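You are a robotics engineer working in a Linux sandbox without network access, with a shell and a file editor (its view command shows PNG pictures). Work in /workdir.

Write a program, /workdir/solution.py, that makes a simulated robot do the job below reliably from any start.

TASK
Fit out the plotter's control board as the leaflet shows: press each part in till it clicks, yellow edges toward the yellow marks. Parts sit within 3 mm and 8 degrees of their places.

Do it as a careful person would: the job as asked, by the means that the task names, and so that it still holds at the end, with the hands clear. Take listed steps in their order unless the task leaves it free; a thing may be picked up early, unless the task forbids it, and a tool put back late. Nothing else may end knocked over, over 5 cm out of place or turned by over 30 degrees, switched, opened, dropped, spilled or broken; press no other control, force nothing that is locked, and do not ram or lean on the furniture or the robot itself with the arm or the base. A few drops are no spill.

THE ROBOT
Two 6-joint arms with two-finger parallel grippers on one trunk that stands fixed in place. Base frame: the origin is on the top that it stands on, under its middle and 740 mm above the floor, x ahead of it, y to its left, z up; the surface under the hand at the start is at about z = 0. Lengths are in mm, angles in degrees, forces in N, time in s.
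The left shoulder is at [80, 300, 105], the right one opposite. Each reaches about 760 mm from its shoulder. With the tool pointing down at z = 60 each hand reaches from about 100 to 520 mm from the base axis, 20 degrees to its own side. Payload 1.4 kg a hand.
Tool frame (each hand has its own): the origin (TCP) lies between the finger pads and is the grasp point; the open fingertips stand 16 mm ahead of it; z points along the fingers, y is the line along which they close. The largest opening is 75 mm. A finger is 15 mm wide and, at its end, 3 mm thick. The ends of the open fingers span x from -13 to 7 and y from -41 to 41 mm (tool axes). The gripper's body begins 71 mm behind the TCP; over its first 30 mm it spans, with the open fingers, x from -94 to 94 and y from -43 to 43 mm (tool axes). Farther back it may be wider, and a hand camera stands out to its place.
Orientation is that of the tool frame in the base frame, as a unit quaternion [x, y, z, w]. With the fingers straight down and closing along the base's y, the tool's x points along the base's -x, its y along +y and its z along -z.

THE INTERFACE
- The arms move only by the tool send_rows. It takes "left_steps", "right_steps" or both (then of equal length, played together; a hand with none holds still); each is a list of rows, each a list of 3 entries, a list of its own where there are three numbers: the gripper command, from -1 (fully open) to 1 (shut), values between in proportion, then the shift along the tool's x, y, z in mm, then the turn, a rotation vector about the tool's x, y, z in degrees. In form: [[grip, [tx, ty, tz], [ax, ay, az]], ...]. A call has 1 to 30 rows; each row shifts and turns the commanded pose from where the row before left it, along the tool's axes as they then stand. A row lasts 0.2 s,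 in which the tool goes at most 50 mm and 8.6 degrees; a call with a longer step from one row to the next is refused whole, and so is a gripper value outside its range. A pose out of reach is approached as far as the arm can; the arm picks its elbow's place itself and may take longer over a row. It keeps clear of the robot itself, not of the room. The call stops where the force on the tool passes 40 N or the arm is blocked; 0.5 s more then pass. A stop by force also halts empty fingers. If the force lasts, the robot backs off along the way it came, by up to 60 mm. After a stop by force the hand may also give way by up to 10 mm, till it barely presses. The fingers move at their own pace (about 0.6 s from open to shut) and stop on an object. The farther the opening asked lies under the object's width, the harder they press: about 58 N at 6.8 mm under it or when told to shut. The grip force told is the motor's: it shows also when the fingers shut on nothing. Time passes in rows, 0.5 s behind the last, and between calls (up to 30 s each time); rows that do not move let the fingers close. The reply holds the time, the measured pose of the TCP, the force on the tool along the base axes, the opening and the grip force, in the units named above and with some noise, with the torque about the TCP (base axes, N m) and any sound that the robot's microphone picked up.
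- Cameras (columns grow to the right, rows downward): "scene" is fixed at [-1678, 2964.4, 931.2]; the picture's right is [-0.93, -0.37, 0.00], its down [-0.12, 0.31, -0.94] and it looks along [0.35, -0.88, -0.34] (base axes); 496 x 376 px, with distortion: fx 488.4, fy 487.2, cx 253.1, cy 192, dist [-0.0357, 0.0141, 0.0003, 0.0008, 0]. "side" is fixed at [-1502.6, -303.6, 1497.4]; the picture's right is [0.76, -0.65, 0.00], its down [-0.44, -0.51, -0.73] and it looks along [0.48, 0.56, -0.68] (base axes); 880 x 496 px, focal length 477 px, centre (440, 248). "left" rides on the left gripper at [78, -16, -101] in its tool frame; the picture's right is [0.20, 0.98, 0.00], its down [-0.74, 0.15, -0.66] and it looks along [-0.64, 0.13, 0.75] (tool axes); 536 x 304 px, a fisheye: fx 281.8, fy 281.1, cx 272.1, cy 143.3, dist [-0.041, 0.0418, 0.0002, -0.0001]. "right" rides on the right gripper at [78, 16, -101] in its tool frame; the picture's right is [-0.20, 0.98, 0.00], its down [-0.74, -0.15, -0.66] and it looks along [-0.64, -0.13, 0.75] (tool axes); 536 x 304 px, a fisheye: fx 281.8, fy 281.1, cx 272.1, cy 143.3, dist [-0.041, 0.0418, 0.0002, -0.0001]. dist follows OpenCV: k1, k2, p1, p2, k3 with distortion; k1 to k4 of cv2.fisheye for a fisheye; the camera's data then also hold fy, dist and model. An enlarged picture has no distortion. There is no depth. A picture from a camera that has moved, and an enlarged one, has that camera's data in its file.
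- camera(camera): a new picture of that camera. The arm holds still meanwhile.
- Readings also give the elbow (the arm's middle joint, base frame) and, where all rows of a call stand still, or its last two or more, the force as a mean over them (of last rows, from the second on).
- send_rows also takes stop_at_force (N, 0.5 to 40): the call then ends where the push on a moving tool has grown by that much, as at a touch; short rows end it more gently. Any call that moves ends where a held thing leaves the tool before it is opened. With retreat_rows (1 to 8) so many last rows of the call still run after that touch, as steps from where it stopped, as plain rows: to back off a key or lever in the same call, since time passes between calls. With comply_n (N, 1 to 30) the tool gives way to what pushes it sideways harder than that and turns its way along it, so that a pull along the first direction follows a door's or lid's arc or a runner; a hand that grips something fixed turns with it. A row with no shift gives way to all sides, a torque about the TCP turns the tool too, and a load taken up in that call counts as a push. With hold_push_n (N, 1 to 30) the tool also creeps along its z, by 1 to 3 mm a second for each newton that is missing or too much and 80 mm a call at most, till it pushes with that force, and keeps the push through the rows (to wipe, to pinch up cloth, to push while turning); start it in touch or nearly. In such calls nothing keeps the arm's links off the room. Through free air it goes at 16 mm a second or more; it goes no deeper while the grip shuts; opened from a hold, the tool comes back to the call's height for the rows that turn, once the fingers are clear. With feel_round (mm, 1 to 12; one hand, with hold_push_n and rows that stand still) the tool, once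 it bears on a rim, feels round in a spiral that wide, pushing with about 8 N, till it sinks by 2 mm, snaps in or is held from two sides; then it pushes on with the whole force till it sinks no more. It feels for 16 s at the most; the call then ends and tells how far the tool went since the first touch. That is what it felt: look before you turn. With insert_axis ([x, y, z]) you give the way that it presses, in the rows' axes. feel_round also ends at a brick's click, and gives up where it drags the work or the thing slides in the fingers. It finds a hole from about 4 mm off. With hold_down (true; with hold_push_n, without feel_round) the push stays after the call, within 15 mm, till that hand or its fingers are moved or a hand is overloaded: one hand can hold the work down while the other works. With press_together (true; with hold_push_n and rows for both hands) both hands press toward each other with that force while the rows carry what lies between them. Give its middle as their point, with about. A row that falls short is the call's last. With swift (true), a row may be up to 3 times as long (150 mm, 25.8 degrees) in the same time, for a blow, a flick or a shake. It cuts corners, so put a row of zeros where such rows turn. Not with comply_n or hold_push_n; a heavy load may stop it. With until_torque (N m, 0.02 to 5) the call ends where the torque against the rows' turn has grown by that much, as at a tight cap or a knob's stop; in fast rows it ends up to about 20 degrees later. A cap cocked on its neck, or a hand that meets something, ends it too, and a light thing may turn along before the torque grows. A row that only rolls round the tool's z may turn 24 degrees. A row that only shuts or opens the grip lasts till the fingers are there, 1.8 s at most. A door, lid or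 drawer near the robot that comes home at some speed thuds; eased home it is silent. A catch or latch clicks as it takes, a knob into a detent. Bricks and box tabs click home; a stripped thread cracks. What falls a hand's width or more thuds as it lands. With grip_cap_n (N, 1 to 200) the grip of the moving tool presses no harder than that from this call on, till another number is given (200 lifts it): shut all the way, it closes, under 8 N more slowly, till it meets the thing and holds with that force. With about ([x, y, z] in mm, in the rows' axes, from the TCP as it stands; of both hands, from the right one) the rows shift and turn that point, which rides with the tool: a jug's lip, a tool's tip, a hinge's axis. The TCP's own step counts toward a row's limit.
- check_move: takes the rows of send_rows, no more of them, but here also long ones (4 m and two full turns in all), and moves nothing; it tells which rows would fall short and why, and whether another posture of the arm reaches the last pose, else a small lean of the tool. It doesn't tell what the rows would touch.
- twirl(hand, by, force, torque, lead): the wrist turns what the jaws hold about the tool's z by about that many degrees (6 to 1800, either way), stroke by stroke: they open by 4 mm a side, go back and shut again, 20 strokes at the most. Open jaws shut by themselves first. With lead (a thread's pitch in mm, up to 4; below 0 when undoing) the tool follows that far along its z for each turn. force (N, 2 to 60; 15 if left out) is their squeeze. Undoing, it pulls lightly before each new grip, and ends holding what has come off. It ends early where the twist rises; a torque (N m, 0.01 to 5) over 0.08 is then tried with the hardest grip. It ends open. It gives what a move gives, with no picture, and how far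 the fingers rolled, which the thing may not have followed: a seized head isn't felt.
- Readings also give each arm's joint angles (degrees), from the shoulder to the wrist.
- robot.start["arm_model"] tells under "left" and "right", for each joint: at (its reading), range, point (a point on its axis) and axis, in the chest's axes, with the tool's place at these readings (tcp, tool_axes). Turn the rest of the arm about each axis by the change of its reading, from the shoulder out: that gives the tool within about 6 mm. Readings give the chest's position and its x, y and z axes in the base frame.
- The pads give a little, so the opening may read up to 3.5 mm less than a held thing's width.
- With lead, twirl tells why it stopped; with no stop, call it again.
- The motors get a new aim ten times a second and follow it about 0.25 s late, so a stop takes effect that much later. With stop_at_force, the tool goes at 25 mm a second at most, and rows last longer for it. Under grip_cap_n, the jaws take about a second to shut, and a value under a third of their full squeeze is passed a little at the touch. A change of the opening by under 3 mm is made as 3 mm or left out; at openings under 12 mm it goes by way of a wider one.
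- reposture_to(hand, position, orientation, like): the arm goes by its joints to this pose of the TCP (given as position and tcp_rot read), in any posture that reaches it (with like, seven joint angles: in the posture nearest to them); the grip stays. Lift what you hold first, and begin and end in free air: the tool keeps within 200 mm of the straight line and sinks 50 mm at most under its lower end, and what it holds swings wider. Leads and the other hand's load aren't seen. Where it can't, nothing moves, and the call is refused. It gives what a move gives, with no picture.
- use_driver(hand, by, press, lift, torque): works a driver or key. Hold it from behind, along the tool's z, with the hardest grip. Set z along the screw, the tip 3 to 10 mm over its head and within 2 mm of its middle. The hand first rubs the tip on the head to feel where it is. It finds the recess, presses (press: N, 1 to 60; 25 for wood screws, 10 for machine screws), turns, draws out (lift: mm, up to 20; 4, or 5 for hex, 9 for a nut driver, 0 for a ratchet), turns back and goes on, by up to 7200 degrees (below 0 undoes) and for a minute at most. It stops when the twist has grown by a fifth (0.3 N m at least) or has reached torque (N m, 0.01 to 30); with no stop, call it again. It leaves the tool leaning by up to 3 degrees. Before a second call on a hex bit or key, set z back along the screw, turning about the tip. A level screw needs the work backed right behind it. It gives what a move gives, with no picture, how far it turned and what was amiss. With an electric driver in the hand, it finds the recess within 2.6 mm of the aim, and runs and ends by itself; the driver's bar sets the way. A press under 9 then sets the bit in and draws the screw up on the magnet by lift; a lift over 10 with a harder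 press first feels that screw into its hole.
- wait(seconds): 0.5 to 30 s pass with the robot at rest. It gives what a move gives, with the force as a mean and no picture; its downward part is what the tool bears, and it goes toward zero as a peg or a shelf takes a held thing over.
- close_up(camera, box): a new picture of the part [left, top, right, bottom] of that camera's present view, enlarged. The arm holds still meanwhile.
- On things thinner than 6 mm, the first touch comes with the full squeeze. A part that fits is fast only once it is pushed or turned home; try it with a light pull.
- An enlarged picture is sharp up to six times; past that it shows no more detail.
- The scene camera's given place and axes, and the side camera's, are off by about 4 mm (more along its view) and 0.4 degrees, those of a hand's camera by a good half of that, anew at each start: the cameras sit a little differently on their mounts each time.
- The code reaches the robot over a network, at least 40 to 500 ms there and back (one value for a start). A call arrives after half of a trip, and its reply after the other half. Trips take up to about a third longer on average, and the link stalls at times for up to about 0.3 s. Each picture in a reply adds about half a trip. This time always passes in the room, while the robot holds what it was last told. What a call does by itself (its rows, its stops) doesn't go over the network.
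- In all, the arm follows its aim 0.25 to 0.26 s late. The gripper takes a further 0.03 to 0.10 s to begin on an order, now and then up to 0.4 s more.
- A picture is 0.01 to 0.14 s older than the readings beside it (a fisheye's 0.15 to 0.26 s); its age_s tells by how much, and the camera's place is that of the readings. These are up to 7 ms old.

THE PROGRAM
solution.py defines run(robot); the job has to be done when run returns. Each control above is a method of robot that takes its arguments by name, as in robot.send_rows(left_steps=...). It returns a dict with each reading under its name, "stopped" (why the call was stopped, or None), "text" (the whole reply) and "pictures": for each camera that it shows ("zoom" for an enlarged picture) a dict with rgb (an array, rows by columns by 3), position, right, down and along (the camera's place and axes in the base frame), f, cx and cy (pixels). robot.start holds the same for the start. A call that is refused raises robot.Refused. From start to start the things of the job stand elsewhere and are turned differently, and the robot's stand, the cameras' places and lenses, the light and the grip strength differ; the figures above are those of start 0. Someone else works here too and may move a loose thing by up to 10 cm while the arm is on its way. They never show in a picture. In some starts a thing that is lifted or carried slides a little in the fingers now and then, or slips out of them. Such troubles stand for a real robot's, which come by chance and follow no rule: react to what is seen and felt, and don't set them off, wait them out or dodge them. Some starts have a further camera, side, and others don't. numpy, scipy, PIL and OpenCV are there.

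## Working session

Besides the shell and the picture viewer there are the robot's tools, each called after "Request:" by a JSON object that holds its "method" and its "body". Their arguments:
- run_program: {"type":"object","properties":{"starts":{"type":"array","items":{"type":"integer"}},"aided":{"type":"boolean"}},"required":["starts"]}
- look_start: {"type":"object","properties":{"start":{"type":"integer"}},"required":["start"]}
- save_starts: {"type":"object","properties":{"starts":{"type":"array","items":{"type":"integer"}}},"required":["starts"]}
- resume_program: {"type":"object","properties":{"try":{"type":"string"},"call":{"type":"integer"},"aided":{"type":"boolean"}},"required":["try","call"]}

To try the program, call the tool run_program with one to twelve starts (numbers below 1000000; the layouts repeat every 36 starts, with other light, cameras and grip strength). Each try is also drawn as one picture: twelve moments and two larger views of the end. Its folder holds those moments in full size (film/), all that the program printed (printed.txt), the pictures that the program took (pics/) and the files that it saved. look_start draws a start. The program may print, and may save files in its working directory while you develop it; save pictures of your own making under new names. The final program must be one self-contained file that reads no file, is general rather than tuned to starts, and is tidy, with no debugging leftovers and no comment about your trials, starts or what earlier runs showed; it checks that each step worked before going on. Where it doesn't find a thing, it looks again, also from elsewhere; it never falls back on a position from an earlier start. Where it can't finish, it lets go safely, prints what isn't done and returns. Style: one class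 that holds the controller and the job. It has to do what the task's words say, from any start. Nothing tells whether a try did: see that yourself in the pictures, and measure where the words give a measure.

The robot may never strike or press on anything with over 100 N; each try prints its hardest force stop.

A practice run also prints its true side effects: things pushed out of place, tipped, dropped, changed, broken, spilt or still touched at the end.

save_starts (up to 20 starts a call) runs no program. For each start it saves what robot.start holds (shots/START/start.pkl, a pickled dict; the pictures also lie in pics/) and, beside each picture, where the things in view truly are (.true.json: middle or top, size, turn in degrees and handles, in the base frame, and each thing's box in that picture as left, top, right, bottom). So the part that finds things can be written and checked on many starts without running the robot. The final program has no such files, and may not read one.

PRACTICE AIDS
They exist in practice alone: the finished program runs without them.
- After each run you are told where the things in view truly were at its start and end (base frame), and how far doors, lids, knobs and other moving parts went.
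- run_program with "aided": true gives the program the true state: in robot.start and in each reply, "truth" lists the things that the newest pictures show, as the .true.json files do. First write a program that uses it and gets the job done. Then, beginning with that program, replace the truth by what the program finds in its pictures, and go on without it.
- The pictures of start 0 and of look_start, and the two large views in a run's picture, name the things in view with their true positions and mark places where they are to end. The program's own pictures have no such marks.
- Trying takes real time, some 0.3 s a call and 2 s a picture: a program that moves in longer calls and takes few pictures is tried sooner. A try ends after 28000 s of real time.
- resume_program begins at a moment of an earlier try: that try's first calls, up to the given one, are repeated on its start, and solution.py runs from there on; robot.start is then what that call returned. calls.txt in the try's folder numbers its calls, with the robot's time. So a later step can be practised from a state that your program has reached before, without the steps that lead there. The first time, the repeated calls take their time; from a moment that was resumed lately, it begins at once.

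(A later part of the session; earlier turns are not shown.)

```bash
cd /workdir && cat src/d_seeing.py src/e_things.py
```

```text
# ---------------------------------------------------------------- colours and edges

BENCH = np.array([100., 132, 156])


def bench_colour(pictures):
    """The usual colour of the blue bench top in some pictures of one camera."""
    rgb = np.concatenate([picture[::3, ::3].reshape(-1, 3) for picture in pictures]).astype(float)
    red, green, blue = rgb.T
    return np.median(rgb[(blue > 1.25 * red) & (green > 1.1 * red) & (blue > green) & (green > 70)], 0)


def tones(rgb):
    red, green, blue = np.moveaxis(rgb + 8, -1, 0)
    total = red + green + blue
    return np.stack([np.log(total / 3), (red - blue) / total, (2 * green - red - blue) / total], -1)


@lru_cache(None)
def colour_table():
    """For each colour and material, how far the colour speaks for that material (-1 to 1)."""
    tone = tones(grid(*[(np.arange(64) + .5) ** 2 / 64 ** 2 * 290] * 3))
    density = []
    for look in LOOKS.values():
        spread = np.zeros((3, 3))
        spread[np.tril_indices(3)] = look[4:]
        distance = (((tone - look[1:4]) @ np.linalg.inv(spread).T) ** 2).sum(1)
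        density.append((1 + distance / 12) ** -7.5 / np.diag(spread).prod())
    density, common = np.array(density, 'f4').T, np.array([look[0] for look in LOOKS.values()], 'f4')
    others = (density @ common)[:, None] - density * common + .5
    return np.c_[(density - others) / (density + others), np.zeros((len(tone), 3), 'f4')].T.copy()


def evidence(view, material, blur=0.):
    """A map of how far each pixel speaks for a material."""
    if 'colour' not in view.cache:
        level = np.minimum(np.sqrt(cv2.GaussianBlur(view.rgb * view.gain.astype('f4'), (0, 0), .7) / 290) * 64, 63).astype(int)
        view.cache['colour'] = level @ (4096, 64, 1)
    if (material, blur) not in view.cache:
        sharp = colour_table()[material][view.cache['colour']]
        view.cache[material, blur] = cv2.GaussianBlur(sharp, (0, 0), blur) if blur else sharp
    return view.cache[material, blur]


def contrast(view, blur):
    """The picture in channels whose steps count alike as edges."""
    if blur not in view.cache:
        mix = np.float32([[.4, .5, .1], [1.4, -1.4, 0], [.7, .7, -1.4]])
        view.cache[blur] = cv2.GaussianBlur(np.sqrt(view.rgb.astype('f4') + 6) @ mix.T, (0, 0), blur)
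    return view.cache[blur]


def shows(view, points, border=3, margin=.7):
    """Which points lie in the picture with nothing of the robot or other known things before them."""
    local = carry(inv(view.eye), points)
    seen = (local[:, 2] > 20) & within(view.lens, pixels(view.lens, local), border)
    seen[seen] = ~hidden(view.eye[:3, 3], points[seen], view.blockers, margin)
    return seen


def find_edges(view, points, tangents, reach):
    """For points on expected edges: the offset in pixels to the nearest clear edge, its weight,
    and how the offset changes as the point moves."""
    uv = project(view, points)
    along = unit(project(view, points + .1 * tangents) - uv)
    normal, step = along[:, ::-1] * (-1, 1), max(.7, reach / 8)
    offsets = np.arange(-14, 15) * step
    line, image = uv[:, None] + offsets[:, None] * normal[:, None], contrast(view, 1. if step < 1.5 else 2.)
    profile = sum(sample(image, line + s * (2 * step + 1) * along[:, None]) for s in (-1, 0, 1)) / 3
    slope = norm(profile[:, 2:] - profile[:, :-2]) / (2 * step) ** .5
    before, here, after = slope[:, :-2], slope[:, 1:-1], slope[:, 2:]
    offsets = offsets[2:-2] + step * np.clip((after - before) / (4 * here - 2 * after - 2 * before + 1e-6), -.5, .5)
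    strength = ((here >= before) & (here > after)) * here ** 2 / (here ** 2 + .35 ** 2)
    best = np.arange(len(uv)), (strength * np.exp(-.5 * (offsets / reach) ** 2)).argmax(1)
    rate = ((project(view, points[:, None] + .1 * np.eye(3)) - uv[:, None]) * normal[:, None]).sum(2) / .1
    return offsets[best], strength[best], rate


def seen_outline(shape, T, view):
    if hasattr(shape, 'lines'):
        return shape.lines
    return outline(shape, carry(inv(T), view.eye[:3, 3]), lambda points: shows(view, carry(T, points)))


def belief(T, shift_error, turn_error):
    """A pose with the inverse covariance of its error, as a nudge about the shape's centre."""
    return Record(T=T, weight=np.diag(np.r_[np.ones(3) * shift_error, np.ones(3) * turn_error] ** -2.), fit=0., count=0)


def loosened(known, shift_error, turn_error):
    spread = np.linalg.inv(known.weight) + np.linalg.inv(belief(known.T, shift_error, turn_error).weight)
    return Record(**{**vars(known), 'weight': np.linalg.inv(spread)})


def refine(shape, views, prior, start=None, reaches=(16, 10, 6, 4, 3, 2)):
    """Fits a shape's pose to the edges in some views. The result's fit is the share of edges that were found."""
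    T = prior.T if start is None else start
    for reach in reaches:
        rows = []
        for view in views:
            lines = seen_outline(shape, T, view)
            if len(lines.index) > 5:
                points = carry(T, lines.point)
                offset, strength, rate = find_edges(view, points, lines.tangent @ T[:3, :3].T, reach)
                turning = np.radians(np.cross(points - carry(T, shape.centre), rate))
                rows.append(np.c_[offset, strength, np.where(lines.inner == lines.outer, .4, 1), rate, turning])
        if not rows:
            return Record(T=T, weight=prior.weight, fit=0., count=0)
        rows = np.concatenate(rows)
        (offset, strength, trust), J = rows[:, :3].T, rows[:, 3:]
        drift, step = difference(prior.T, T, shape.centre), np.zeros(6)
        for _ in range(5):
            w = strength * trust / (1 + ((offset - J @ step) / (.4 * reach)) ** 2) ** 2 / reach ** 2
            weight = (J.T * w) @ J + prior.weight
            step = np.linalg.solve(weight, (J.T * w) @ offset + prior.weight @ drift)
        T = nudge(T, step, shape.centre)
    fit = np.average(strength * np.exp(-.5 * ((offset - J @ step) / 1.5) ** 2), weights=trust)
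    return Record(T=T, weight=weight, fit=float(fit), count=len(offset))


def edge_field(view, blur):
    """The edges at each pixel, as the cosine and sine of twice the angle across them."""
    if 'edges' not in view.cache:
        dx, dy = (cv2.Sobel(contrast(view, 1.), -1, *order) / 8 for order in ((1, 0), (0, 1)))
        view.cache['edges'] = np.dstack([dx * dx - dy * dy, 2 * dx * dy]).reshape(*dx.shape[:2], 2, 3).sum(3)
        view.cache['edges'] /= (dx * dx + dy * dy).sum(2, keepdims=True) + .04
    return cv2.GaussianBlur(view.cache['edges'], (0, 0), blur)


def hunt(shape, view, prior, size=1500, keep=3):
    """Like refine, for a pose that may be so far off that the nearest edges are the wrong ones."""
    lines, random = seen_outline(shape, prior.T, view), np.random.default_rng(0)
    if len(lines.index) < 20:
        return refine(shape, [view], prior)
    pick = random.permutation(len(lines.index))[:220]
    points, tangents = carry(prior.T, lines.point[pick]), lines.tangent[pick] @ prior.T[:3, :3].T
    uv = project(view, points)
    rate = np.stack([project(view, carry(nudge(prior.T, .1 * step, shape.centre), lines.point[pick])) - uv for step in np.eye(6)]) / .1
    along = unit(project(view, points + .1 * tangents) - uv)
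    trust = np.where(lines.inner == lines.outer, .4, 1)[pick]
    wanted = np.c_[along[:, 1] ** 2 - along[:, 0] ** 2, -2 * along.prod(1)] * (trust / trust.sum())[:, None]
    across = (rate * along[:, ::-1] * (-1, 1)).sum(2)
    metric = across @ across.T / len(pick)
    steps = random.normal(size=(2 * size, 6)) @ np.linalg.cholesky(np.linalg.inv(prior.weight)).T
    for blur in (6, 5, 4, 3, 2.2, 1.5):
        field = sample(edge_field(view, blur), uv.astype('f4') + np.tensordot(steps.astype('f4'), rate.astype('f4'), 1))
        score = field.reshape(len(steps), -1) @ wanted.ravel() - .004 * (steps @ prior.weight * steps).sum(1)
        best = []
        for step in steps[np.argsort(-score)[:200]]:
            if len(best) < 10 and all((step - other) @ metric @ (step - other) > 20 for other in best):
                best.append(step)
        noise = random.normal(size=(size, 6)) @ np.linalg.cholesky(np.linalg.inv(8 * metric / blur ** 2 + prior.weight)).T
        steps = np.r_[best, np.array(best)[(len(best) * random.random(size) ** 1.5).astype(int)] + noise]
    return max((refine(shape, [view], prior, nudge(prior.T, step, shape.centre), (5, 3, 2, 2)) for step in best[:keep]),
               key=lambda found: found.fit)


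def merged(shape, known, found, view):
    """Weighs a pose fitted in one view, whose distance is its weakest side, against what was known."""
    sight = np.r_[carry(found.T, shape.centre) - view.eye[:3, 3], 0, 0, 0]
    spread = np.linalg.inv(found.weight) + .01 ** 2 * np.outer(sight, sight) + np.diag(np.repeat([.15, .6], 3) ** 2)
    weight = np.linalg.inv(spread) + known.weight
    step = np.linalg.solve(weight, known.weight @ difference(known.T, found.T, shape.centre))
    return nudge(found.T, step, shape.centre), weight


def swarm(points, materials, signs, views, T, spreads, random, about=np.zeros(3), size=1500, rounds=7):
    """Searches round T for the pose at which tinted points fall on their colours."""
    mean, spread, best = np.zeros(6), np.diag(np.square(spreads)), None
    for _ in range(rounds):
        steps = mean + random.normal(size=(size, 6)) @ np.linalg.cholesky(spread + 1e-6 * np.eye(6)).T
        poses = pose(position=carry(T, about) + steps[:, :3]) @ spin(steps[:, 3:]) @ pose(T[:3, :3]) @ shift(-about)
        score = np.zeros(size)
        for view in views:
            uv = pixels(view.lens, carry(inv(view.eye) @ poses, points).astype('f4'))
            seen = in_sight(view, uv)
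            for material in np.unique(materials):
                pick = materials == material
                score += (sample(evidence(view, material, 1.5), uv[:, pick]) * seen[:, pick]) @ signs[pick]
        elite = steps[np.argsort(-score)[:size // 30]]
        if best is None or score.max() > best[0]:
            best = score.max(), poses[score.argmax()]
        mean, spread = elite[:10].mean(0), 1.2 * np.cov(elite.T)
    return best[1], best[0] / np.abs(signs).sum()


def in_sight(view, uv):
    """1 at the pixels that lie in the picture and are not filled by the hand's own fingers, else 0."""
    if 'clear' not in view.cache:
        view.cache['clear'] = np.pad(np.ones(view.lens.size[::-1] - 2, 'f4'), 1)
        for a, s in itertools.product(range(len(FINGER) - 1), (1, -1)):
            corners = finger_corners(view.width, FINGER[a:a + 2]) * (1, s, 1)
            hull = cv2.convexHull(project(view, carry(view.tool, corners)).clip(-5000, 5000).astype('i4'))
            cv2.fillConvexPoly(view.cache['clear'], hull, 0)
    return sample(view.cache['clear'], uv)
# ---------------------------------------------------------------- the things of the job

BOARD_TOP = 16.6
SOCKET_TOP = 9.3
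KINDS = {  # main colour and its patch's radius, height of the shoulder on the socket, the socket's colour, size and slots
    'controller': ('blue', 8, 6.2, 'black', (41, 20.6), [(0, s * 7.62, 37.1, 1.56) for s in (1, -1)]),
    'display': ('grey', 9, 6.2, 'black', (23.2, 30.3), [(0, s * 12.5, 19.3, 1.56) for s in (1, -1)]),
    'stepper': ('red', 5, 6.2, 'black', (18, 23.15), [(s * 6.35, 0, 1.56, 19.2) for s in (1, -1)]),
    'fuse': ('purple', 5, 6.4, 'black', (18.6, 5.1), [(s * 4.6, 0, 5.7, 1.3) for s in (1, -1)]),
    'relay': ('grey', 7, 7, 'black', (10.4, 18.1), [(0, s * 6.5, 6.5, 1.3) for s in (1, -1)]),
    'motor plug': ('green', 6, 7.9, 'green', (24.3, 11.2), [(0, 0, 20.4, 7.2)]),
    'power plug': ('orange', 5, 7.9, 'orange', (14.9, 11.2), [(0, 0, 10.8, 7.2)]),
    'knob': ('black', 6, 0, 'metal', (14, 14), [])}
KINDS = {kind: Record(**dict(zip(('colour', 'blob', 'shoulder', 'socket', 'size', 'slots'), row))) for kind, row in KINDS.items()}
UNMARKED = ('fuse', 'knob')

# The leaflet's steps: which part goes where on the board.
STEPS = [('controller', -66, -42), ('display', 12, -42), ('stepper', -80, 6), ('stepper', -35, 6), ('stepper', 10, 6),
         ('fuse', 50, 6), ('relay', 90, 6), ('motor plug', -80, 52), ('motor plug', -35, 52), ('motor plug', 10, 52),
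         ('power plug', 66, 52), ('knob', 80, -42)]
NESTS = [[('stepper', -60, 30), ('controller', 35, 30), ('fuse', -60, -30), ('stepper', -10, -30), ('stepper', 40, -30)],
         [('display', -52, 30), ('relay', 10, 30), ('motor plug', 60, 30), ('motor plug', -60, -30),
          ('power plug', -5, -30), ('motor plug', 50, -30)]]


def pin_rows(kind):
    """A module's two headers and their pins."""
    blocks = []
    for x, y, width, depth in KINDS[kind].slots:
        blocks += [block('black', span(x, width + 1), span(y, depth + 1), (6.2, 8.5), .2),
                   block('pins', span(x, width - .85), span(y, depth - .85), (0, 6.2))]
    return blocks


def plug(colour, width, ways):
    blocks = [block(colour, width, 12.7, (7.9, 23.7), .6), block(colour, width - 2.35, 6.5, (0, 8.5), .3),
              block('yellow', width - 1.65, (-6.75, -2.7), (19.6, 23.8), .2)]
    for x in (np.arange(ways) - (ways - 1) / 2) * 5:
        blocks += [block('black', span(x, 3.2), (-.05, 3.95), (23.7, 23.72)),
                   block('metal', span(x, 3.4), (-6.65, -6.35), span(14.55, 3.4), 0, 1)]
    return blocks


@lru_cache(None)
def part_shape(kind):
    """A part's frame has its origin under its middle, z up and the yellow edge toward -y."""
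    return make_shape({
        'controller': [block('blue', 43.2, 18, (8.5, 10.1), .15), block('metal', (-5.95, 13.85), 11.5, (10.1, 17.7), .4),
                       block('metal', (-21.75, -14.5), 7.35, (10.1, 13.2), .7),
                       block('yellow', 26, (-9.55, -6.2), (9.7, 12), .3), *pin_rows('controller')],
        'display': [block('white', 38, 29, (8.5, 9.8), .15), block('white', 35.65, 19.85, (9.8, 16.5), .4),
                    block('black', 30.95, 15.05, (16.5, 16.52)), block('yellow', 24, (-14.85, -10.05), (9.7, 11.9), .3),
                    *pin_rows('display')],
        'stepper': [block('red', 15.25, 20.3, (8.5, 10.25), .15), block('metal', 10.6, (-4.5, 7.7), (13.8, 25.3)),
                    block('red', 10.6, (-4.5, 7.7), (10.25, 13.8)), block('yellow', 9, (-10.15, -5.7), (10.2, 15.05), .3),
                    *pin_rows('stepper')],
        'fuse': [block('purple', 18.4, 3.9, (6.4, 17.5), .3), block('purple', 18.7, 5.3, (17.5, 19.2), .3),
                 *(block('metal', span(x, 5.4), .7, (0, 6.4)) for x in (4.6, -4.6))],
        'relay': [block('grey', 15.65, 22.15, (7, 32), .7), block('yellow', 15, (-11.25, -6.2), (25.8, 32.2), .2),
                  *(block('metal', 6, span(y, .8), (0, 7)) for y in (6.5, -6.5))],
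        'motor plug': plug('green', 22, 4),
        'power plug': plug('orange', 12.4, 2),
        'knob': [block('black', 19, 19, (0, 17.5), .4, 2)]}[kind], .8)


def socket(kind, x, y, material, wall, top):
    (width, depth), slots = KINDS[kind].size, KINDS[kind].slots
    return [block(material, span(x, width + 2 * wall), span(y, depth + 2 * wall), (0, top)),
            *(block('metal', span(x + a, w), span(y + b, d), span(top, .02)) for a, b, w, d in slots)]


@lru_cache(None)
def board_shape():
    """The board's frame has y away from the yellow marks and z = 0 on its top."""
    blocks = [block('pcb', 225, 150, (-1.6, 0)), block('metal', 250, 170, (-BOARD_TOP, -13.4), .8),
              block('metal', 293.8, 23.6, (-BOARD_TOP, -14.7), .3)]
    for kind, x, y in STEPS:
        blocks += socket(kind, x, y, KINDS[kind].socket, 0, 7.7 if kind == 'knob' else SOCKET_TOP)
        if kind == 'knob':
            blocks.append(block('metal', span(x, 5.8), span(y, 5.8), (7.7, 18.9), 0, 2))
        if kind not in UNMARKED:
            width, depth = KINDS[kind].size
            blocks.append(block('yellow', span(x, width + .4), span(y - depth / 2 - 3.4, 5.3), (0, .01)))
    for s, x in ((1, 100.1), (-1, -103)):
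        blocks += [block('black', span(x, 6.9), span(36, 6.9), (0, 9), 0, 2),
                   block('metal', span(s * 137.2, 7.9), 7.9, (-14.7, -11.3), .4, 2),
                   *(block('metal', span(s * 106.1, 4.4), span(y, 4.4), (-13.4, 2.05), 0, 2) for y in (69.1, -69.1))]
    return make_shape(blocks, 2.)


@lru_cache(None)
def holder_shape(number):
    nests = [part for kind, x, y in NESTS[number] for part in socket(kind, x, y, 'pink', 2.5, 15.3)]
    return make_shape([block('pink', 176, 120, (0, 5), .5), *nests], 2.)


def seats_of(kind, x, y):
    """The poses in the board's frame that a fitted part may have."""
    return shift(x, y, SOCKET_TOP - KINDS[kind].shoulder) @ turn(2, np.arange(0, 360, {'knob': 15, 'fuse': 180}.get(kind, 360)))


@lru_cache(None)
def resting_poses(kind):
    """The poses in which a part lies steadily on a level top."""
    if kind == 'knob':
        return np.eye(4)[None]
    shape = part_shape(kind)
    planes = np.unique(ConvexHull(shape.corners).equations.round(4), axis=0)
    heights = -planes @ np.r_[shape.centre, 1]
    feet = shape.centre + heights[:, None] * planes[:, :3]
    margins = [min(-(foot @ other[:3] + other[3]) / norm(np.cross(other[:3], plane[:3])) for other in planes
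                   if abs(other[:3] @ plane[:3]) < .999) for foot, plane in zip(feet, planes)]
    return np.array([shift(0, 0, height) @ inv(facing(-plane[:3])) @ shift(-shape.centre)
                     for plane, height, margin in zip(planes, heights, margins) if margin > .3 * height])


def top_tints(shape, main):
    """Points for a search by colour: on a flat thing's top, round it, and on its coloured blocks."""
    low, high = shape.low[0], shape.high[0]
    xs, ys, z = np.linspace(low[0] + 4, high[0] - 4, 9), np.linspace(low[1] + 4, high[1] - 4, 7), high[2:]
    inside = grid(xs, ys, z)
    inside = inside[shape.material[cast(shape, 5000 * Z, inside - 5000 * Z)[1]] == main]
    ring = np.r_[grid(xs, (low[1] - 6, high[1] + 6), z), grid((low[0] - 6, high[0] + 6), ys, z)]
    marked = np.isin(shape.material[:-1], (M.yellow, M.black, M.orange))
    marks = np.c_[(shape.low + shape.high)[marked, :2] / 2, shape.high[marked, 2]]
    return (np.r_[inside, ring, marks], np.r_[[main] * (len(inside) + len(ring)), shape.material[:-1][marked]],
            np.repeat([1, -1, 1.5], [len(inside), len(ring), len(marks)]))


def finger_outline(width, camera):
    """The edges of both open fingertips that stand out for the hand's own camera."""
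    ends = np.array([((6.6, 3.37, 12.8), (6.6, 7.77, -12)), ((6.6, 7.77, -12), (6.6, 13.5, -25.7)),
                     ((6.6, 0, 14.8), (6.6, 1, 14.8)), ((6.6, 1.5, 15.56), (6.6, 2.2, 15.56)),
                     ((6.6, 0, 14.8), (-4.9, 0, 14.8)), ((-4.9, 0, 14.8), (-26.2, 0, -11.2))])
    a, b = np.repeat(ends + (0, width / 2, 0), 8, 0).swapaxes(0, 1)
    point, tangent = a + (b - a) * np.tile(np.linspace(.15, .85, 8), len(ends))[:, None], unit(b - a)
    index = np.arange(2 * len(point))
    return Record(centre=camera, lines=Record(index=index, point=np.r_[point, point * (1, -1, 1)],
                                              tangent=np.r_[tangent, tangent * (1, -1, 1)], inner=index, outer=index + 1))


@lru_cache(None)
def leaflet_shape():
    """The leaflet's frame has its origin at the middle of its foot, and y up the sheet."""
    return make_shape([block('white', 420, (0, 297), (-1, 0))], 6.)


def leaflet_tints():
    xs, ys = np.linspace(-200, 200, 17), np.linspace(10, 287, 12)
    margin, inside = np.r_[grid(xs, (6, 291), (0,)), grid((-204, 204), ys, (0,))], grid(xs[::2], ys[::2], (0,))
    foot, ring = grid(xs, (-3,), (9, 25)), np.r_[grid(xs, (307,), (0,)), grid((-219, 219), ys, (0,))]
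    counts = [len(points) for points in (margin, inside, foot, ring)]
    return np.r_[margin, inside, foot, ring], np.repeat([M.white, M.table, M.table, M.white], counts), np.repeat([1, -.5, 1, -1], counts)
```

```bash
cd /workdir && cat src/g_search.py src/h_grasp.py
```

```text
# ---------------------------------------------------------------- recognising parts

CELLS = 26
PLAY = 6


def colours_of(shape):
    return [material for material in np.unique(shape.material) if material < M.metal]


def window(centre, cell, count):
    """Points of a square grid round a point of the camera's frame, at right angles to the line of sight."""
    steps = (np.arange(count) - count / 2 + .5) * cell
    return carry(facing(centre), np.stack([*np.meshgrid(steps, steps), np.full((count, count), norm(centre))], -1))


@lru_cache(None)
def templates(kind):
    """The part's colours and edge directions as they show from all round."""
    shape = part_shape(kind)
    cell, poses, rows = shape.radius / 11.5, [], []
    rays = window(220 * Z, cell / 2, 2 * CELLS).reshape(-1, 3)
    for direction in directions(220):
        T = inv(facing(direction)) @ shift(-shape.centre)
        eye = carry(inv(T), -220 * Z)
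        label = shape.material[cast(shape, eye, rays @ T[:3, :3])[1]].reshape(CELLS, 2, CELLS, 2)
        layers = [(label == colour).mean((1, 3)) * (3 if colour == M.yellow else 1) / 250 for colour in colours_of(shape)]
        lines = outline(shape, eye)
        points, out = carry(T, lines.point), lines.out @ T[:3, :3].T
        at = (points[:, 1::-1] * 220 / (220 + points[:, 2:]) / cell + CELLS / 2).astype(int).clip(0, CELLS - 1)
        weight = np.where(lines.inner == lines.outer, .4, 1)
        for wave in (np.cos, np.sin):
            layers.append(np.zeros((CELLS, CELLS)))
            np.add.at(layers[-1], tuple(at.T), 2.5 * weight / weight.sum() * wave(2 * np.arctan2(out[:, 1], out[:, 0])))
        poses.append(T)
        rows.append(np.ravel(layers))
    return poses, np.array(rows, 'f4')


def likely_poses(kind, view, point, keep):
    """Rough poses in which a part near the point would look most like the view."""
    shape, (poses, rows) = part_shape(kind), templates(kind)
    centre, cell, count = carry(inv(view.eye), point), shape.radius / 11.5, 56
    uv = pixels(view.lens, window(centre, cell / 4, 4 * count))
    seen = in_sight(view, uv)
    image = sample(contrast(view, 1.), uv)
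    dx, dy = cv2.Sobel(image, -1, 1, 0) / 8, cv2.Sobel(image, -1, 0, 1) / 8
    energy = (dx * dx + dy * dy).sum(2) + .04
    layers = [cv2.GaussianBlur(sample(evidence(view, colour), uv) * seen, (0, 0), 1) for colour in colours_of(shape)]
    layers += [cv2.GaussianBlur(wave.sum(2) / energy * seen, (0, 0), 2) for wave in (dx * dx - dy * dy, 2 * dx * dy)]
    layers = np.stack([cv2.resize(layer, (count, count), interpolation=cv2.INTER_AREA) for layer in layers], -1)
    square, found = window(Z, 1, CELLS + 2 * PLAY)[..., :2], []
    for angle in range(0, 360, 10):
        turned = sample(layers, square @ turn(2, -angle)[:2, :2] + count / 2 - .5)
        turned[..., -2:] = turned[..., -2:] @ turn(2, 2 * angle)[:2, :2]
        patches = np.lib.stride_tricks.sliding_window_view(turned, (CELLS, CELLS), (0, 1))
        score = patches.reshape((2 * PLAY + 1) ** 2, -1) @ rows.T
        for k in np.argsort(-score.max(0))[:12]:
            y, x = (np.array(divmod(score[:, k].argmax(), 2 * PLAY + 1)) - PLAY) * cell
            found.append((score[:, k].max(), turn(2, angle) @ shift(x, y, norm(centre)) @ poses[k]))
    best = []
    for _, T in sorted(found, key=lambda entry: -entry[0]):
        if len(best) < keep and all(np.trace(T[:3, :3].T @ U[:3, :3]) < 2.8 for U in best):
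            best.append(T)
    return [view.eye @ facing(centre) @ T for T in best]


def agreement(shape, T, view, count=64):
    """How well the view's colours suit a pose: the mean evidence where the shape is coloured, that for
    its yellow edge in square millimetres, and the share of it that shows."""
    points = carry(view.eye, window(carry(inv(view.eye) @ T, shape.centre), 2 * shape.radius / count, count)).reshape(-1, 3)
    eye = carry(inv(T), view.eye[:3, 3])
    rays = carry(inv(T), points) - eye
    depth, index, _ = cast(shape, eye, rays)
    label = shape.material[index]
    points, label = carry(T, eye + depth[label < M.metal, None] * rays[label < M.metal]), label[label < M.metal]
    seen = shows(view, points)
    uv, label = project(view, points[seen])[None], label[seen]
    if len(label) < 30:
        return Record(colour=0., yellow=0., share=0.)
    values = np.choose(label, [sample(evidence(view, m), uv)[0] if m in label else 0 for m in range(M.metal)])
    return Record(colour=values.mean(), share=seen.mean(),
                  yellow=values[label == M.yellow].sum() * (2 * shape.radius / count) ** 2)


def scored(shape, view, found):
    """Adds a score for edges and colours together to a fitted pose."""
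    vars(found).update(vars(agreement(shape, found.T, view)))
    found.score = found.fit + .4 * found.colour + .06 * np.tanh(found.yellow / 15)
    found.good = found.fit > .5 and found.score > .62 and found.count > 60
    return found


def rated(shape, view, T, shift_error, turn_error, **options):
    """The pose near T that suits a view best, with its score."""
    return scored(shape, view, hunt(shape, view, belief(T, shift_error, turn_error), **options))


def hypotheses(kind, view, point):
    """The poses that a part of this kind near the point may have, the likeliest first."""
    shape = part_shape(kind)
    found = [rated(shape, view, T, 4, 7, size=600, keep=1) for T in likely_poses(kind, view, point, 6)]
    best = max(found, key=lambda each: each.score).T
    found += [rated(shape, view, best @ turn(2, angle), 3, 4) for angle in (0, 180)]
    return sorted(found, key=lambda each: -each.score)


# ---------------------------------------------------------------- clues on the bench

SPOT_ROWS = (234, 600)
SPOTS = grid(3. * np.arange(SPOT_ROWS[0]) - 40, 3. * np.arange(SPOT_ROWS[1]) - 900, (12,)).astype('f4')
NEUTRAL = (M.white, M.grey, M.black, M.metal)


def spot_map(index, values):
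    return np.bincount(index, values, len(SPOTS)).astype('f4').reshape(SPOT_ROWS)


def chart(view, spots, board, solids):
    """Lays a wide view out on the bench: at which spots it shows each kind's colour that is not the board's own."""
    eye = view.eye[:3, 3]
    index = np.nonzero(norm(spots - eye) < 2.1 * eye[2])[0]
    index = index[within(view.lens, project(view, spots[index]), 2)]
    index = index[~hidden(eye, spots[index], view.blockers[:9], 2)]
    index = index[~hidden(eye, spots[index], np.r_[view.blockers[9:], solids], 8)]
    uv, shape = np.array_split(project(view, spots[index])[None], 8, 1), board_shape()
    behind = shape.material[cast(shape, carry(inv(board), eye), (spots[index] - eye) @ board[:3, :3])[1]]

    def showing(material):
        return np.concatenate([sample(evidence(view, material), part)[0] for part in uv])

    def clear_of(*materials):
        return cv2.dilate(spot_map(index, np.isin(behind, materials)), np.ones((3, 3))).ravel()[index] == 0

    odd = np.maximum(-np.max([*map(showing, (M.table, M.pink, M.pcb))], 0), 0) * clear_of(*NEUTRAL, M.yellow, M.green, M.orange)
    clues = {}
    for kind, row in KINDS.items():
        colour = MATERIALS.index(row.colour)
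        clues[kind] = (np.maximum(showing(colour), 0) * (clear_of(*NEUTRAL) if colour in NEUTRAL else clear_of(colour))
                       + odd * (.5 if kind == 'controller' else .15))
    return Record(eye=eye, index=index, points=spots[index], clues=clues)


def strike(sheet, solids):
    """Takes the clues out of a chart that these solids account for."""
    rays = sheet.points - sheet.eye
    covered = hidden(sheet.eye, sheet.eye + rays * (sheet.eye[2] / -rays[:, 2:]), solids, 4)
    for values in sheet.clues.values():
        values[covered] = 0


def clue_map(sheets, kind):
    """How much of a part's colour shows round each spot, as a share of what is usual."""
    index = np.concatenate([sheet.index for sheet in sheets])
    size = KINDS[kind].blob / 3
    total, seen = (cv2.GaussianBlur(spot_map(index, values), (0, 0), size)
                   for values in (np.concatenate([sheet.clues[kind] for sheet in sheets]), None))
    share = total / (seen + .5)
    bands = [cv2.morphologyEx(share, cv2.MORPH_OPEN, np.ones(size)) for size in ((1, 23), (23, 1))]
    return (share - np.maximum(*bands)).ravel()


# ---------------------------------------------------------------- what is known of a part

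def new_part(kind, T):
    """A part lies at T, unless a hand has it at the pose held in its tool frame. Once fitted, it has a step."""
    return Record(kind=kind, shape=part_shape(kind), T=T, weight=belief(T, 30, 30).weight, view=None, sure=False,
                  yellow=0., hand=None, held=None, width=0., step=None)


def middle(part):
    return carry(part.T, part.shape.centre)


def lowest(shape, T):
    return carry(T, shape.corners)[..., 2].min(-1)


def note(part, found, view, known):
    """Takes a sight of a part into its pose. Tells whether the yellow edge is on the side where it was thought to be."""
    part.T, part.weight = merged(part.shape, known, found, view)
    part.view = view
    if part.kind == 'knob' and not part.hand and part.T[2, 2] < -.7:
        part.T = part.T @ shift(0, 0, 17.5) @ turn(0, 180)
    part.yellow += np.tanh((found.yellow - agreement(part.shape, found.T @ turn(2, 180), view).yellow) / 15)
    if part.yellow < -.3:
        part.T, part.yellow = part.T @ turn(2, 180), -part.yellow
        return False
    return True
# ---------------------------------------------------------------- ways to hold a part

def grasps_along(shape, axis):
    """Yields the tool's pose, the width held and a cost for how loosely, for grasps that close along an axis."""
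    across = [axis - 2, axis - 1]
    low, high = shape.low[:, across], shape.high[:, across]
    cells = grid(*(np.arange(a + .4, b, 1.) for a, b in zip(low.min(0), high.max(0))))
    covers = ((cells[:, None] > low) & (cells[:, None] < high)).all(2)
    cells, covers = cells[covers.any(1)], covers[covers.any(1)]
    sturdy = covers & ((shape.high - shape.low).min(1) > 1) & (shape.material[:-1] != M.pins)
    tops, bottoms = (np.array([np.where(blocks, end, -99).max(1) for blocks in (covers, sturdy)], 'f4')
                     for end in (shape.high[:, axis], -shape.low[:, axis]))
    for sign, angle in itertools.product((1, -1), np.radians(np.arange(0, 360, 15))):
        y, z = sign * np.eye(3)[axis], np.array([np.cos(angle), np.sin(angle)]) @ np.eye(3)[across]
        R = np.array([np.cross(y, z), y, z]).T
        flat, centre = (cells @ R[across][:, ::2]).astype('f4'), shape.centre @ R
        places = grid(centre[0] + np.arange(-15, 14, 3.),
                      np.arange(flat[:, 1].min() - TIP + 3.5, flat[:, 1].max() - 8, 1.5)).astype('f4')
        px, pz = np.moveaxis(flat - places[:, None], -1, 0)
        inset = np.minimum(np.minimum(6.8 - px, TIP - pz), (px + 5 + .8 * (TIP - pz)) * .78)
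        top, bottom = (np.where(inset > -1.3, ends[0], -99).max(1) for ends in (tops, bottoms))
        touch = (inset > 1) & (pz > -6) & (tops[1] > top[:, None] - .8) & (bottoms[1] > bottom[:, None] - .8)
        area = touch.sum(1) + 1e-6
        middle = touch @ cells / area[:, None]
        radius = np.sqrt(np.abs(touch @ (cells ** 2).sum(1) / area - (middle ** 2).sum(1))) * np.minimum(area / 40, 1) ** .3
        cost = (8 * np.maximum(4.2 - radius, 0) ** 2 + .02 * norm(middle - shape.centre[across]) ** 2
                + .15 * ((touch * px).sum(1) / area) ** 2 + 60 / area)
        for width in np.unique(top + bottom):
            good = np.nonzero((cost < 16) & (top + bottom == width))[0]
            for k in good[places[good, 1] < places[good, 1].min(initial=99) + 8]:
                yield pose(R, np.eye(3)[axis] * (top[k] - bottom[k]) / 2 + R[:, ::2] @ places[k]), float(width), cost[k]


@lru_cache(None)
def grasps(kind):
    """The ways to hold a part, in its own frame."""
    rows = [row for axis in range(1 if kind == 'knob' else 3) for row in grasps_along(part_shape(kind), axis)]
    if kind == 'knob':
        rows = [(turn(2, angle) @ tool, width, cost + tool[1, 3] ** 2)
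                for tool, width, cost in rows if abs(tool[1, 3] + 9 * tool[1, 2]) < 2 for angle in range(0, 180, 30)]
    return Record(**dict(zip(('tool', 'width', 'cost'), map(np.array, zip(*rows)))))


def some(ways, index):
    return Record(**{name: values[index] for name, values in vars(ways).items()})


def cheapest(ways, cost, count, random):
    """A varied choice of the grasps with the least cost, which is added to their own."""
    total = ways.cost + cost
    index = np.argsort(total + (2 if count > 1 else .3) * random.gumbel(size=len(total)))[:min(count, np.isfinite(total).sum())]
    return some(Record(tool=ways.tool, width=ways.width, cost=total), index)


def one_way(tool, width):
    return Record(tool=tool[None], width=np.array([width]), cost=np.zeros(1))


def hand_points(hand, tools, widths):
    """Points on the fingers and the gripper's body for several poses and openings."""
    points = np.r_[finger_points(0), body_points(hand)]
    sides = np.r_[np.repeat([.5, -.5], len(finger_points(0)) // 2), np.zeros(len(body_points(hand)))]
    return carry(tools, points + np.multiply.outer(widths, sides)[..., None] * Y)


def reserve(hand):
    """How much farther off than its fingertips each of the hand's points is to keep."""
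    return np.clip(.1 * (4 - hand_points(hand, np.eye(4), 0)[:, 2]), 0, 8)


def near(solids, point, distance):
    return solids[(solids @ np.r_[point, 1]).max(1) < distance]


def room(hand, tools, widths, solids):
    """The least gap between the hand and the solids or the bench top."""
    points, extra = hand_points(hand, tools, widths), reserve(hand)
    tips, middle = extra < 2.1, tools[:, :3, 3].mean(0)
    gaps = np.concatenate([gap(points[:, tips], near(solids, middle, 75)), gap(points[:, ~tips], near(solids, middle, 210))], 1)
    return np.minimum((gaps - np.r_[extra[tips], extra[~tips]]).min(1), (points[..., 2] - extra + 1.5).min(1))


def passing(giver, giving, taking):
    """For each grasp of the giver and each of the other hand, the cost of passing a part between them."""
    taker, cost = OTHER[giver], np.full((len(giving.width), len(taking.width)), np.inf)
    points, extra = hand_points(giver, giving.tool, giving.width + 4).astype('f4'), 1.5 * reserve(giver)
    tips = extra < 3.1
    for k, (tool, width) in enumerate(zip(taking.tool, taking.width)):
        solids = placed(tool, gripper_solids(taker, round(width) + 2))
        solids = np.r_[solids, placed(tool, gripper_solids(taker, round(width) + 10)[:8])]
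        index = np.nonzero(giving.tool[:, :3, 2] @ tool[:3, 2] < .3)[0]
        space = (gap(points[index][:, tips], solids[[0, 1, 2, 3, 12, 13, 14, 15]]) - extra[tips]).min(1)
        index, space = index[space > 1], space[space > 1]
        space = np.minimum(space, (gap(points[index][:, ~tips], solids) - extra[~tips]).min(1))
        cost[index[space > 1], k] = 14 / space[space > 1] + 4 * (1 + giving.tool[index[space > 1], :3, 2] @ tool[:3, 2])
    return cost
```

```bash
cd /workdir && cat src/m_arm.py src/n_look.py
```

```text
# ---------------------------------------------------------------- the controller and the job

class Setback(Exception):
    """A step did not come off."""


NOMINAL = {hand: arm_model(hand) for hand in SIDE}
USUAL_ERRORS = np.array([0, 0, -1, 0, 0, 0, .05, .2, .35, 0, 0, -2, 0, 0])
ERROR_SPREAD = np.array([1.5, 1.5, 2.5, 3, 3, 3.5, .05, .2, .5, 6, 5, 3, .6, .7])
DEADBAND = np.array([.2, .45, .35, .28, .35, .3])
FIXED = np.array([cuboid((-40, -35, 0), (35, 35, 900))]
                 + [cuboid((0, y - 50, 0), (110, y + 50, 150)) for y in (300, -300)]
                 + [cuboid((15, y - 105, 0), (105, y + 105, 22)) for y in (300, -300)])
PARKED = np.array([5., -30, 105, 75, 90, 0])
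LOOKOUT = np.array([45., -5, 105, 70, 90, 0])
CRUISE = 60.
APPROACH = 65.
HANDOVER = 25.


class Fitter:
    def __init__(self, robot):
        self.robot, self.readings, pictures = robot, robot.start, robot.start['pictures']
        self.random = np.random.default_rng(0)
        self.arm = {hand: arm_model(hand, USUAL_ERRORS) for hand in SIDE}
        self.command = {hand: self.joints(hand) for hand in SIDE}
        self.unsure = set(SIDE)
        self.grip = {hand: -1. for hand in SIDE}
        self.lens = {hand: lens_of(pictures[hand]) for hand in SIDE}
        self.given_mount = {hand: inv(forward(NOMINAL[hand], self.joints(hand))) @ camera_pose(pictures[hand]) for hand in SIDE}
        self.mount = dict(self.given_mount)
        self.gain = {hand: BENCH / bench_colour([pictures[hand]['rgb']]) for hand in SIDE}
        self.sightings, self.overviews, self.board, self.holders, self.parts = [], [], None, {}, []
        self.clicked = False
        self.leaflet = placed(shift(440, 0, 0) @ turn(1, 20), cuboid((0, -700, -100), (300, 700, 400)))

    # ------------------------------------------------------------ the arms

    def joints(self, hand):
        rotation = Rotation.from_quat(self.readings[hand + '_tcp_rot']).as_matrix()
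        return backward(NOMINAL[hand], pose(rotation, self.readings[hand + '_position']))

    def tool(self, hand):
        return forward(self.arm[hand], self.joints(hand))

    def width(self, hand):
        return self.readings[hand + '_width']

    def listen(self):
        self.clicked |= any(sound in self.readings.get('heard', '') for sound in ('snap', 'click'))

    def anchor(self, hand):
        """Sets the command to where the arm stands, since rows are counted from it."""
        joints = self.joints(hand)
        T = forward(NOMINAL[hand], joints)
        self.command[hand] = joints
        with suppress(self.robot.Refused):
            self.readings = self.robot.reposture_to(hand=hand, position=T[:3, 3].tolist(), like=np.insert(joints, 2, 0).tolist(),
                                                    orientation=Rotation.from_matrix(T[:3, :3]).as_quat().tolist())
            self.unsure.discard(hand)

    def rows(self, hand, commands):
        tools = forward(NOMINAL[hand], np.r_[[self.command[hand]], commands])
        return {hand + '_steps': [[self.grip[hand], step[:3, 3].tolist(), twist(step).tolist()]
                                  for step in inv(tools[:-1]) @ tools[1:]]}

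    def send(self, hand, stops, speed=45., **options):
        """Plays joint commands from stop to stop, in rows no longer than speed. Tells whether they all ran."""
        commands = np.concatenate([paced(NOMINAL[hand], a, b, speed) for a, b in zip([self.command[hand], *stops], stops)])
        for part in np.split(commands, range(30, len(commands), 30)):
            rows = self.rows(hand, part)
            near_other = norm(forward(self.arm[hand], part)[:, :3, 3] - self.tool(OTHER[hand])[:3, 3]).min() < 350
            if near_other and len(part) > 4 and 'would meet' in self.robot.check_move(**rows)['text']:
                return False
            self.readings = self.robot.send_rows(**rows, **options)
            self.listen()
            self.command[hand] = part[-1]
            if self.readings['stopped'] or 'out of reach' in self.readings['text']:
                self.command[hand] = self.joints(hand)
                self.unsure.add(hand)
                return False
        return True

    def follow(self, hand, stops, speed=45.):
        """Goes through the given joint angles, with the command ahead by what friction takes."""
        stops = stops + DEADBAND * np.clip(np.diff([self.joints(hand), *stops], axis=0) / .15, -1, 1)
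        if not self.send(hand, [*stops, stops[-1]], speed):
            raise Setback('the arm was stopped on its way')

    def settle(self, hand, goal, tolerance=.4, tries=4):
        """Creeps up on joint angles till the fingertips are within the tolerance."""
        stuck = np.zeros(6)
        for _ in range(tries):
            before = self.joints(hand)
            error = difference(forward(self.arm[hand], goal), self.tool(hand), 10 * Z)
            if norm(error[:3]) < tolerance and norm(error[3:]) < 1.2 * tolerance:
                return
            way = np.sign(goal - before) * (np.abs(goal - before) > tolerance * np.array([.06, .06, .06, .12, .15, .3]))
            lead = np.maximum(way * (self.command[hand] - before), .7 * DEADBAND) + stuck
            self.send(hand, [np.where(way, goal + way * lead, self.command[hand])] * 2)
            stuck = .25 * DEADBAND * (np.abs(self.joints(hand) - before) < .02) * np.abs(way)

    def glide(self, hand, T, speed=12., tolerance=None):
        """Takes the tool along a straight line to a pose nearby."""
        start = self.tool(hand)
        step = difference(T, start)
        shares = np.linspace(0, 1, int(norm(step[:3]) / speed) + 2)[1:]
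        stops = backward(self.arm[hand], np.array([nudge(start, share * step, np.zeros(3)) for share in shares]))
        if slack(self.arm[hand], stops).min() < -1:
            raise Setback('the pose is out of reach')
        self.follow(hand, stops)
        if tolerance:
            self.settle(hand, stops[-1], tolerance)

    def set_width(self, hand, width, **options):
        self.grip[hand] = float(np.clip(1 - 2 * width / OPEN, -1, 1))
        self.send(hand, [self.command[hand]], **options)

    def load(self, hand):
        return next((part for part in self.parts if part.hand == hand), None)

    def arm_solids(self, hand, joints=None):
        upper, fore, wrist, tool = links(self.arm[hand], self.joints(hand) if joints is None else joints)
        return np.r_[placed(tool, gripper_solids(hand, round(self.width(hand), 1))),
                     [placed(wrist, cuboid((-35, -45, -40), (110, 45, 45))), placed(fore, cuboid((0, -40, 0), (275, 40, 95))),
                      placed(upper, cuboid((-35, -45, 0), (35, 45, 300)))]]

    def clearance(self, hand, joints, solids, floor=0., loaded=True):
        """The least gap between the arm with its load and the solids or a level floor, for each set of joint angles."""
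        points, part = np.r_[finger_points(round(self.width(hand)))[::7], body_points(hand)], self.load(hand)
        if part and loaded:
            points = np.r_[points, carry(part.held, part.shape.corners[::3])]
        points, limbs = carry(forward(self.arm[hand], joints), points), arm_points(self.arm[hand], joints)
        own = norm(points[..., None, :] - limbs[..., None, :6, :]).min((-1, -2)) - 45
        return np.min([gap(points, solids).min(-1), points[..., 2].min(-1) - floor, own,
                       gap(limbs[..., 4:, :], solids).min(-1) - 40], 0)

    def bench(self):
        """How far the bench top goes to the right and to the left; the board is at its middle."""
        return np.array([-410, 410]) if self.board is None else self.board[1, 3] + np.array([-650, 650])

    def furniture(self):
        beyond = [cuboid((-900, y, -900), (2000, y + 900, 2000)) for y in self.bench() + (-915, 15)]
        return np.r_[FIXED, beyond, [self.leaflet]]

    def surroundings(self, hand):
        return np.r_[self.furniture(), self.arm_solids(OTHER[hand]) - (0, 0, 0, 25)]

    def route(self, hand, goal):
        """Joint angles to pass through on a free way to the goal."""
        start, solids, arm = self.joints(hand), self.surroundings(hand), self.arm[hand]
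        ends = self.clearance(hand, np.array([start, goal]), solids, 55)

        def free(a, b):
            way = np.linspace(a, b, int(np.abs(b - a).max() / 2.5) + 3)
            tcp = forward(arm, np.r_[way, [start, goal]])[:, :3, 3]
            wanted = np.minimum(15, (ends - 2 + .2 * norm(tcp[:-2, None] - tcp[-2:])).min(1))
            return (self.clearance(hand, way, solids, 55) > wanted).all()

        if free(start, goal):
            return [goal]
        trees = [[start]], [[goal]]
        for count in range(600):
            near_end, far_end = trees[count % 2], trees[1 - count % 2]
            spread = self.random.uniform(2, 10 + count / 4)
            point = (start + self.random.uniform(-.1, 1.1) * (goal - start) if count % 3 else near_end[0][0])
            point = point + spread * (self.random.normal(size=6) - (0, .7, 0, 0, 0, 0))
            if slack(arm, point) > 2:
                near_way, far_way = (min(tree, key=lambda way: norm(way[-1] - point)) for tree in (near_end, far_end))
                if free(near_way[-1], point):
                    near_end.append(near_way + [point])
                    if free(point, far_way[-1]):
                        way = (near_way + [point] + far_way[::-1])[::1 if count % 2 == 0 else -1]
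                        for k in range(len(way) - 2, 0, -1):
                            if free(way[k - 1], way[k + 1]):
                                del way[k]
                        return way[1:]
        raise Setback('there is no free way for the arm')

    def travel(self, hand, goal):
        """Moves through free air to the given joint angles."""
        if hand in self.unsure:
            self.anchor(hand)
        self.follow(hand, self.route(hand, goal))

    def effort(self, hand, joints):
        """Roughly the seconds that it takes to go to these joint angles."""
        return np.abs(joints - self.joints(hand)).max(-1) / 35

    def park(self, hand):
        """Takes a hand up and out of the other's way."""
        options = PARKED - np.outer((0,) if self.board is None else (55, 40, 25, 10, 0), np.eye(6)[0])
        goal = options[np.argmax(np.minimum(self.clearance(hand, options, self.furniture()), 30))]
        if np.abs(self.joints(hand) - goal).max() > 3:
            self.travel(hand, goal)
    # ------------------------------------------------------------ the cameras

    def eye(self, hand):
        return self.tool(hand) @ self.mount[hand]

    def picture(self, hand, target=None, radius=0.):
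        """The hand camera's whole view, or a close-up of a ball round the target."""
        if target is None:
            picture = self.robot.camera(camera=hand)['pictures'][hand]
        else:
            point = carry(inv(self.eye(hand)), target)
            half = np.clip(self.lens[hand].focal[0] * radius / norm(point), 36, HEIGHT / 2)
            middle = np.clip(pixels(self.lens[hand], point), half, self.lens[hand].size - half)
            picture = self.robot.close_up(camera=hand, box=np.r_[middle - half, middle + half].tolist())['pictures']['zoom']
        view = Record(hand=hand, rgb=picture['rgb'], lens=lens_of(picture), width=self.width(hand), gain=self.gain[hand],
                      joints=backward(NOMINAL[hand], camera_pose(picture) @ inv(self.given_mount[hand])), cache={},
                      blockers=np.r_[gripper_solids(hand, 0)[:9], self.arm_solids(OTHER[hand]), self.arm_solids(hand)[-1:], FIXED[:3]])
        return self.update(view)

    def update(self, view):
        """Places a view by the latest calibration."""
        view.tool = forward(self.arm[view.hand], view.joints)
        view.blockers[:9] = placed(view.tool, gripper_solids(view.hand, round(view.width, 1))[:9])
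        view.eye = view.tool @ self.mount[view.hand]
        return view

    def postures(self, hand, eyes):
        """The free joint angles that put the camera at some of these poses."""
        joints = backward(self.arm[hand], eyes @ inv(self.mount[hand]))
        joints = joints[slack(self.arm[hand], joints) > 4][:300]
        return joints[self.clearance(hand, joints, self.surroundings(hand), 45) > 12]

    def vantages(self, hand, target, distance, heights=(35, 80), count=1500):
        """Free joint angles at which the camera has the target well before its fingers."""
        height = self.random.uniform(*heights, count)
        bearing, roll = self.random.uniform(0, 360, (2, count))
        return self.postures(hand, shift(target) @ turn(2, bearing) @ turn(1, 90 + height) @ shift(0, 0, -distance)
                             @ turn(2, roll) @ turn(0, -14))

    def sees(self, hand, joints, points):
        """Which points the camera has in plain view at these joint angles."""
        eye = forward(self.arm[hand], joints) @ self.mount[hand]
        local = carry(inv(eye), points)
        seen = (local[:, 2] > 50) & within(self.lens[hand], pixels(self.lens[hand], local), 5)
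        solids = np.r_[self.arm_solids(hand, joints)[[*range(9), -1]], FIXED, [self.leaflet], self.arm_solids(OTHER[hand])[8:]]
        seen[seen] = ~hidden(eye[:3, 3], points[seen], solids, 2)
        return seen

    # ------------------------------------------------------------ calibration

    def calibrate_mount(self, hand):
        """Finds where the camera sits on the hand from the look of the open fingers."""
        self.set_width(hand, OPEN)
        view = self.picture(hand, carry(self.tool(hand), 5 * Z), 56)
        fingers = finger_outline(view.width, self.mount[hand][:3, 3])
        fit = max((refine(fingers, [view], belief(view.tool, 3, .15), view.tool @ shift(.75 * a, b, .65 * a), (10, 8, 5, 3, 2, 2))
                   for a in (-3, -1, 1, 3) for b in (-3, -1, 1, 3)), key=lambda found: found.fit)
        if fit.fit > .55:
            self.mount[hand] = inv(fit.T) @ view.eye
        return fit.fit > .55

    def note_board(self, view, board):
        """Takes a sight of the board into the arms' errors and the board's place."""
        self.sightings.append((view.hand, view.joints, inv(view.eye) @ board))
        seen = {hand: [s for s in self.sightings if s[0] == hand] for hand in SIDE}

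        def misfit(x):
            errors = []
            for hand, own in zip(SIDE, x[2:].reshape(2, -1)):
                errors.append((own - USUAL_ERRORS) / ERROR_SPREAD)
                if seen[hand]:
                    _, joints, boards = map(np.array, zip(*seen[hand]))
                    boards = forward(arm_model(hand, own), joints) @ self.mount[hand] @ boards
                    errors.append((difference(boards, shift(*x[:2], BOARD_TOP) @ turn(2, -90)) / np.repeat([1, .22], 3)).ravel())
            return np.concatenate(errors)

        guess = np.r_[(board if self.board is None else self.board)[:2, 3], self.arm['left'].errors, self.arm['right'].errors]
        x = least_squares(misfit, guess, loss='soft_l1', f_scale=2, max_nfev=15, x_scale='jac').x
        self.board = shift(*x[:2], BOARD_TOP) @ turn(2, -90)
        self.arm = {hand: arm_model(hand, own) for hand, own in zip(SIDE, x[2:].reshape(2, -1))}
        self.update(view)

    def sight_board(self, view, spreads):
        """Looks for the board in a view, and learns from it if it shows well."""
        shape = board_shape()
        guess = shift(300, 0, BOARD_TOP) @ turn(2, -90) if self.board is None else self.board
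        for _ in range(3):
            start = swarm(*top_tints(shape, M.pcb), [view], guess, spreads, self.random, size=2000, rounds=8)[0]
            found = refine(shape, [view], belief(start, 30, 10), reaches=(8, 6, 4, 3, 2, 2))
            if found.fit > .58 and found.count > 600:
                self.note_board(view, found.T)
                return True
        return False

    def calibrate(self):
        for hand in SIDE:
            mounted = self.calibrate_mount(hand)
            self.park(hand)
            if not mounted:
                self.calibrate_mount(hand)
        for hand in SIDE:
            for heading in (0, -20, 20, -35):
                self.travel(hand, LOOKOUT + (heading, 0, 0, 0, 0, 0))
                self.overviews.append(self.picture(hand))
                if self.sight_board(self.overviews[-1], (50, 150, 10, 2, 2, 6) if self.board is None else (25, 25, 12, 3, 3, 4)):
                    break
            else:
                raise Setback('the board is not to be seen')
            self.park(OTHER[hand])
            for distance in (270, 210, 300, 200, 260, 240, 280, 330):
                earlier = np.array([joints for by, joints, _ in self.sightings if by == hand])
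                options = self.vantages(hand, self.board[:3, 3], distance)
                if len(earlier) < 5 and len(options):
                    novelty = norm((options[:, None] - earlier) * (1, 1, 1, 1, 1, .4)).min(1)
                    with suppress(Setback):
                        self.travel(hand, options[np.argmax(novelty - 15 * self.effort(hand, options))])
                        self.sight_board(self.picture(hand, self.board[:3, 3], 150), (6, 6, 5, 1, 1, 1))
                        if distance > 250:
                            self.overviews.append(self.picture(hand))
            self.park(hand)
```

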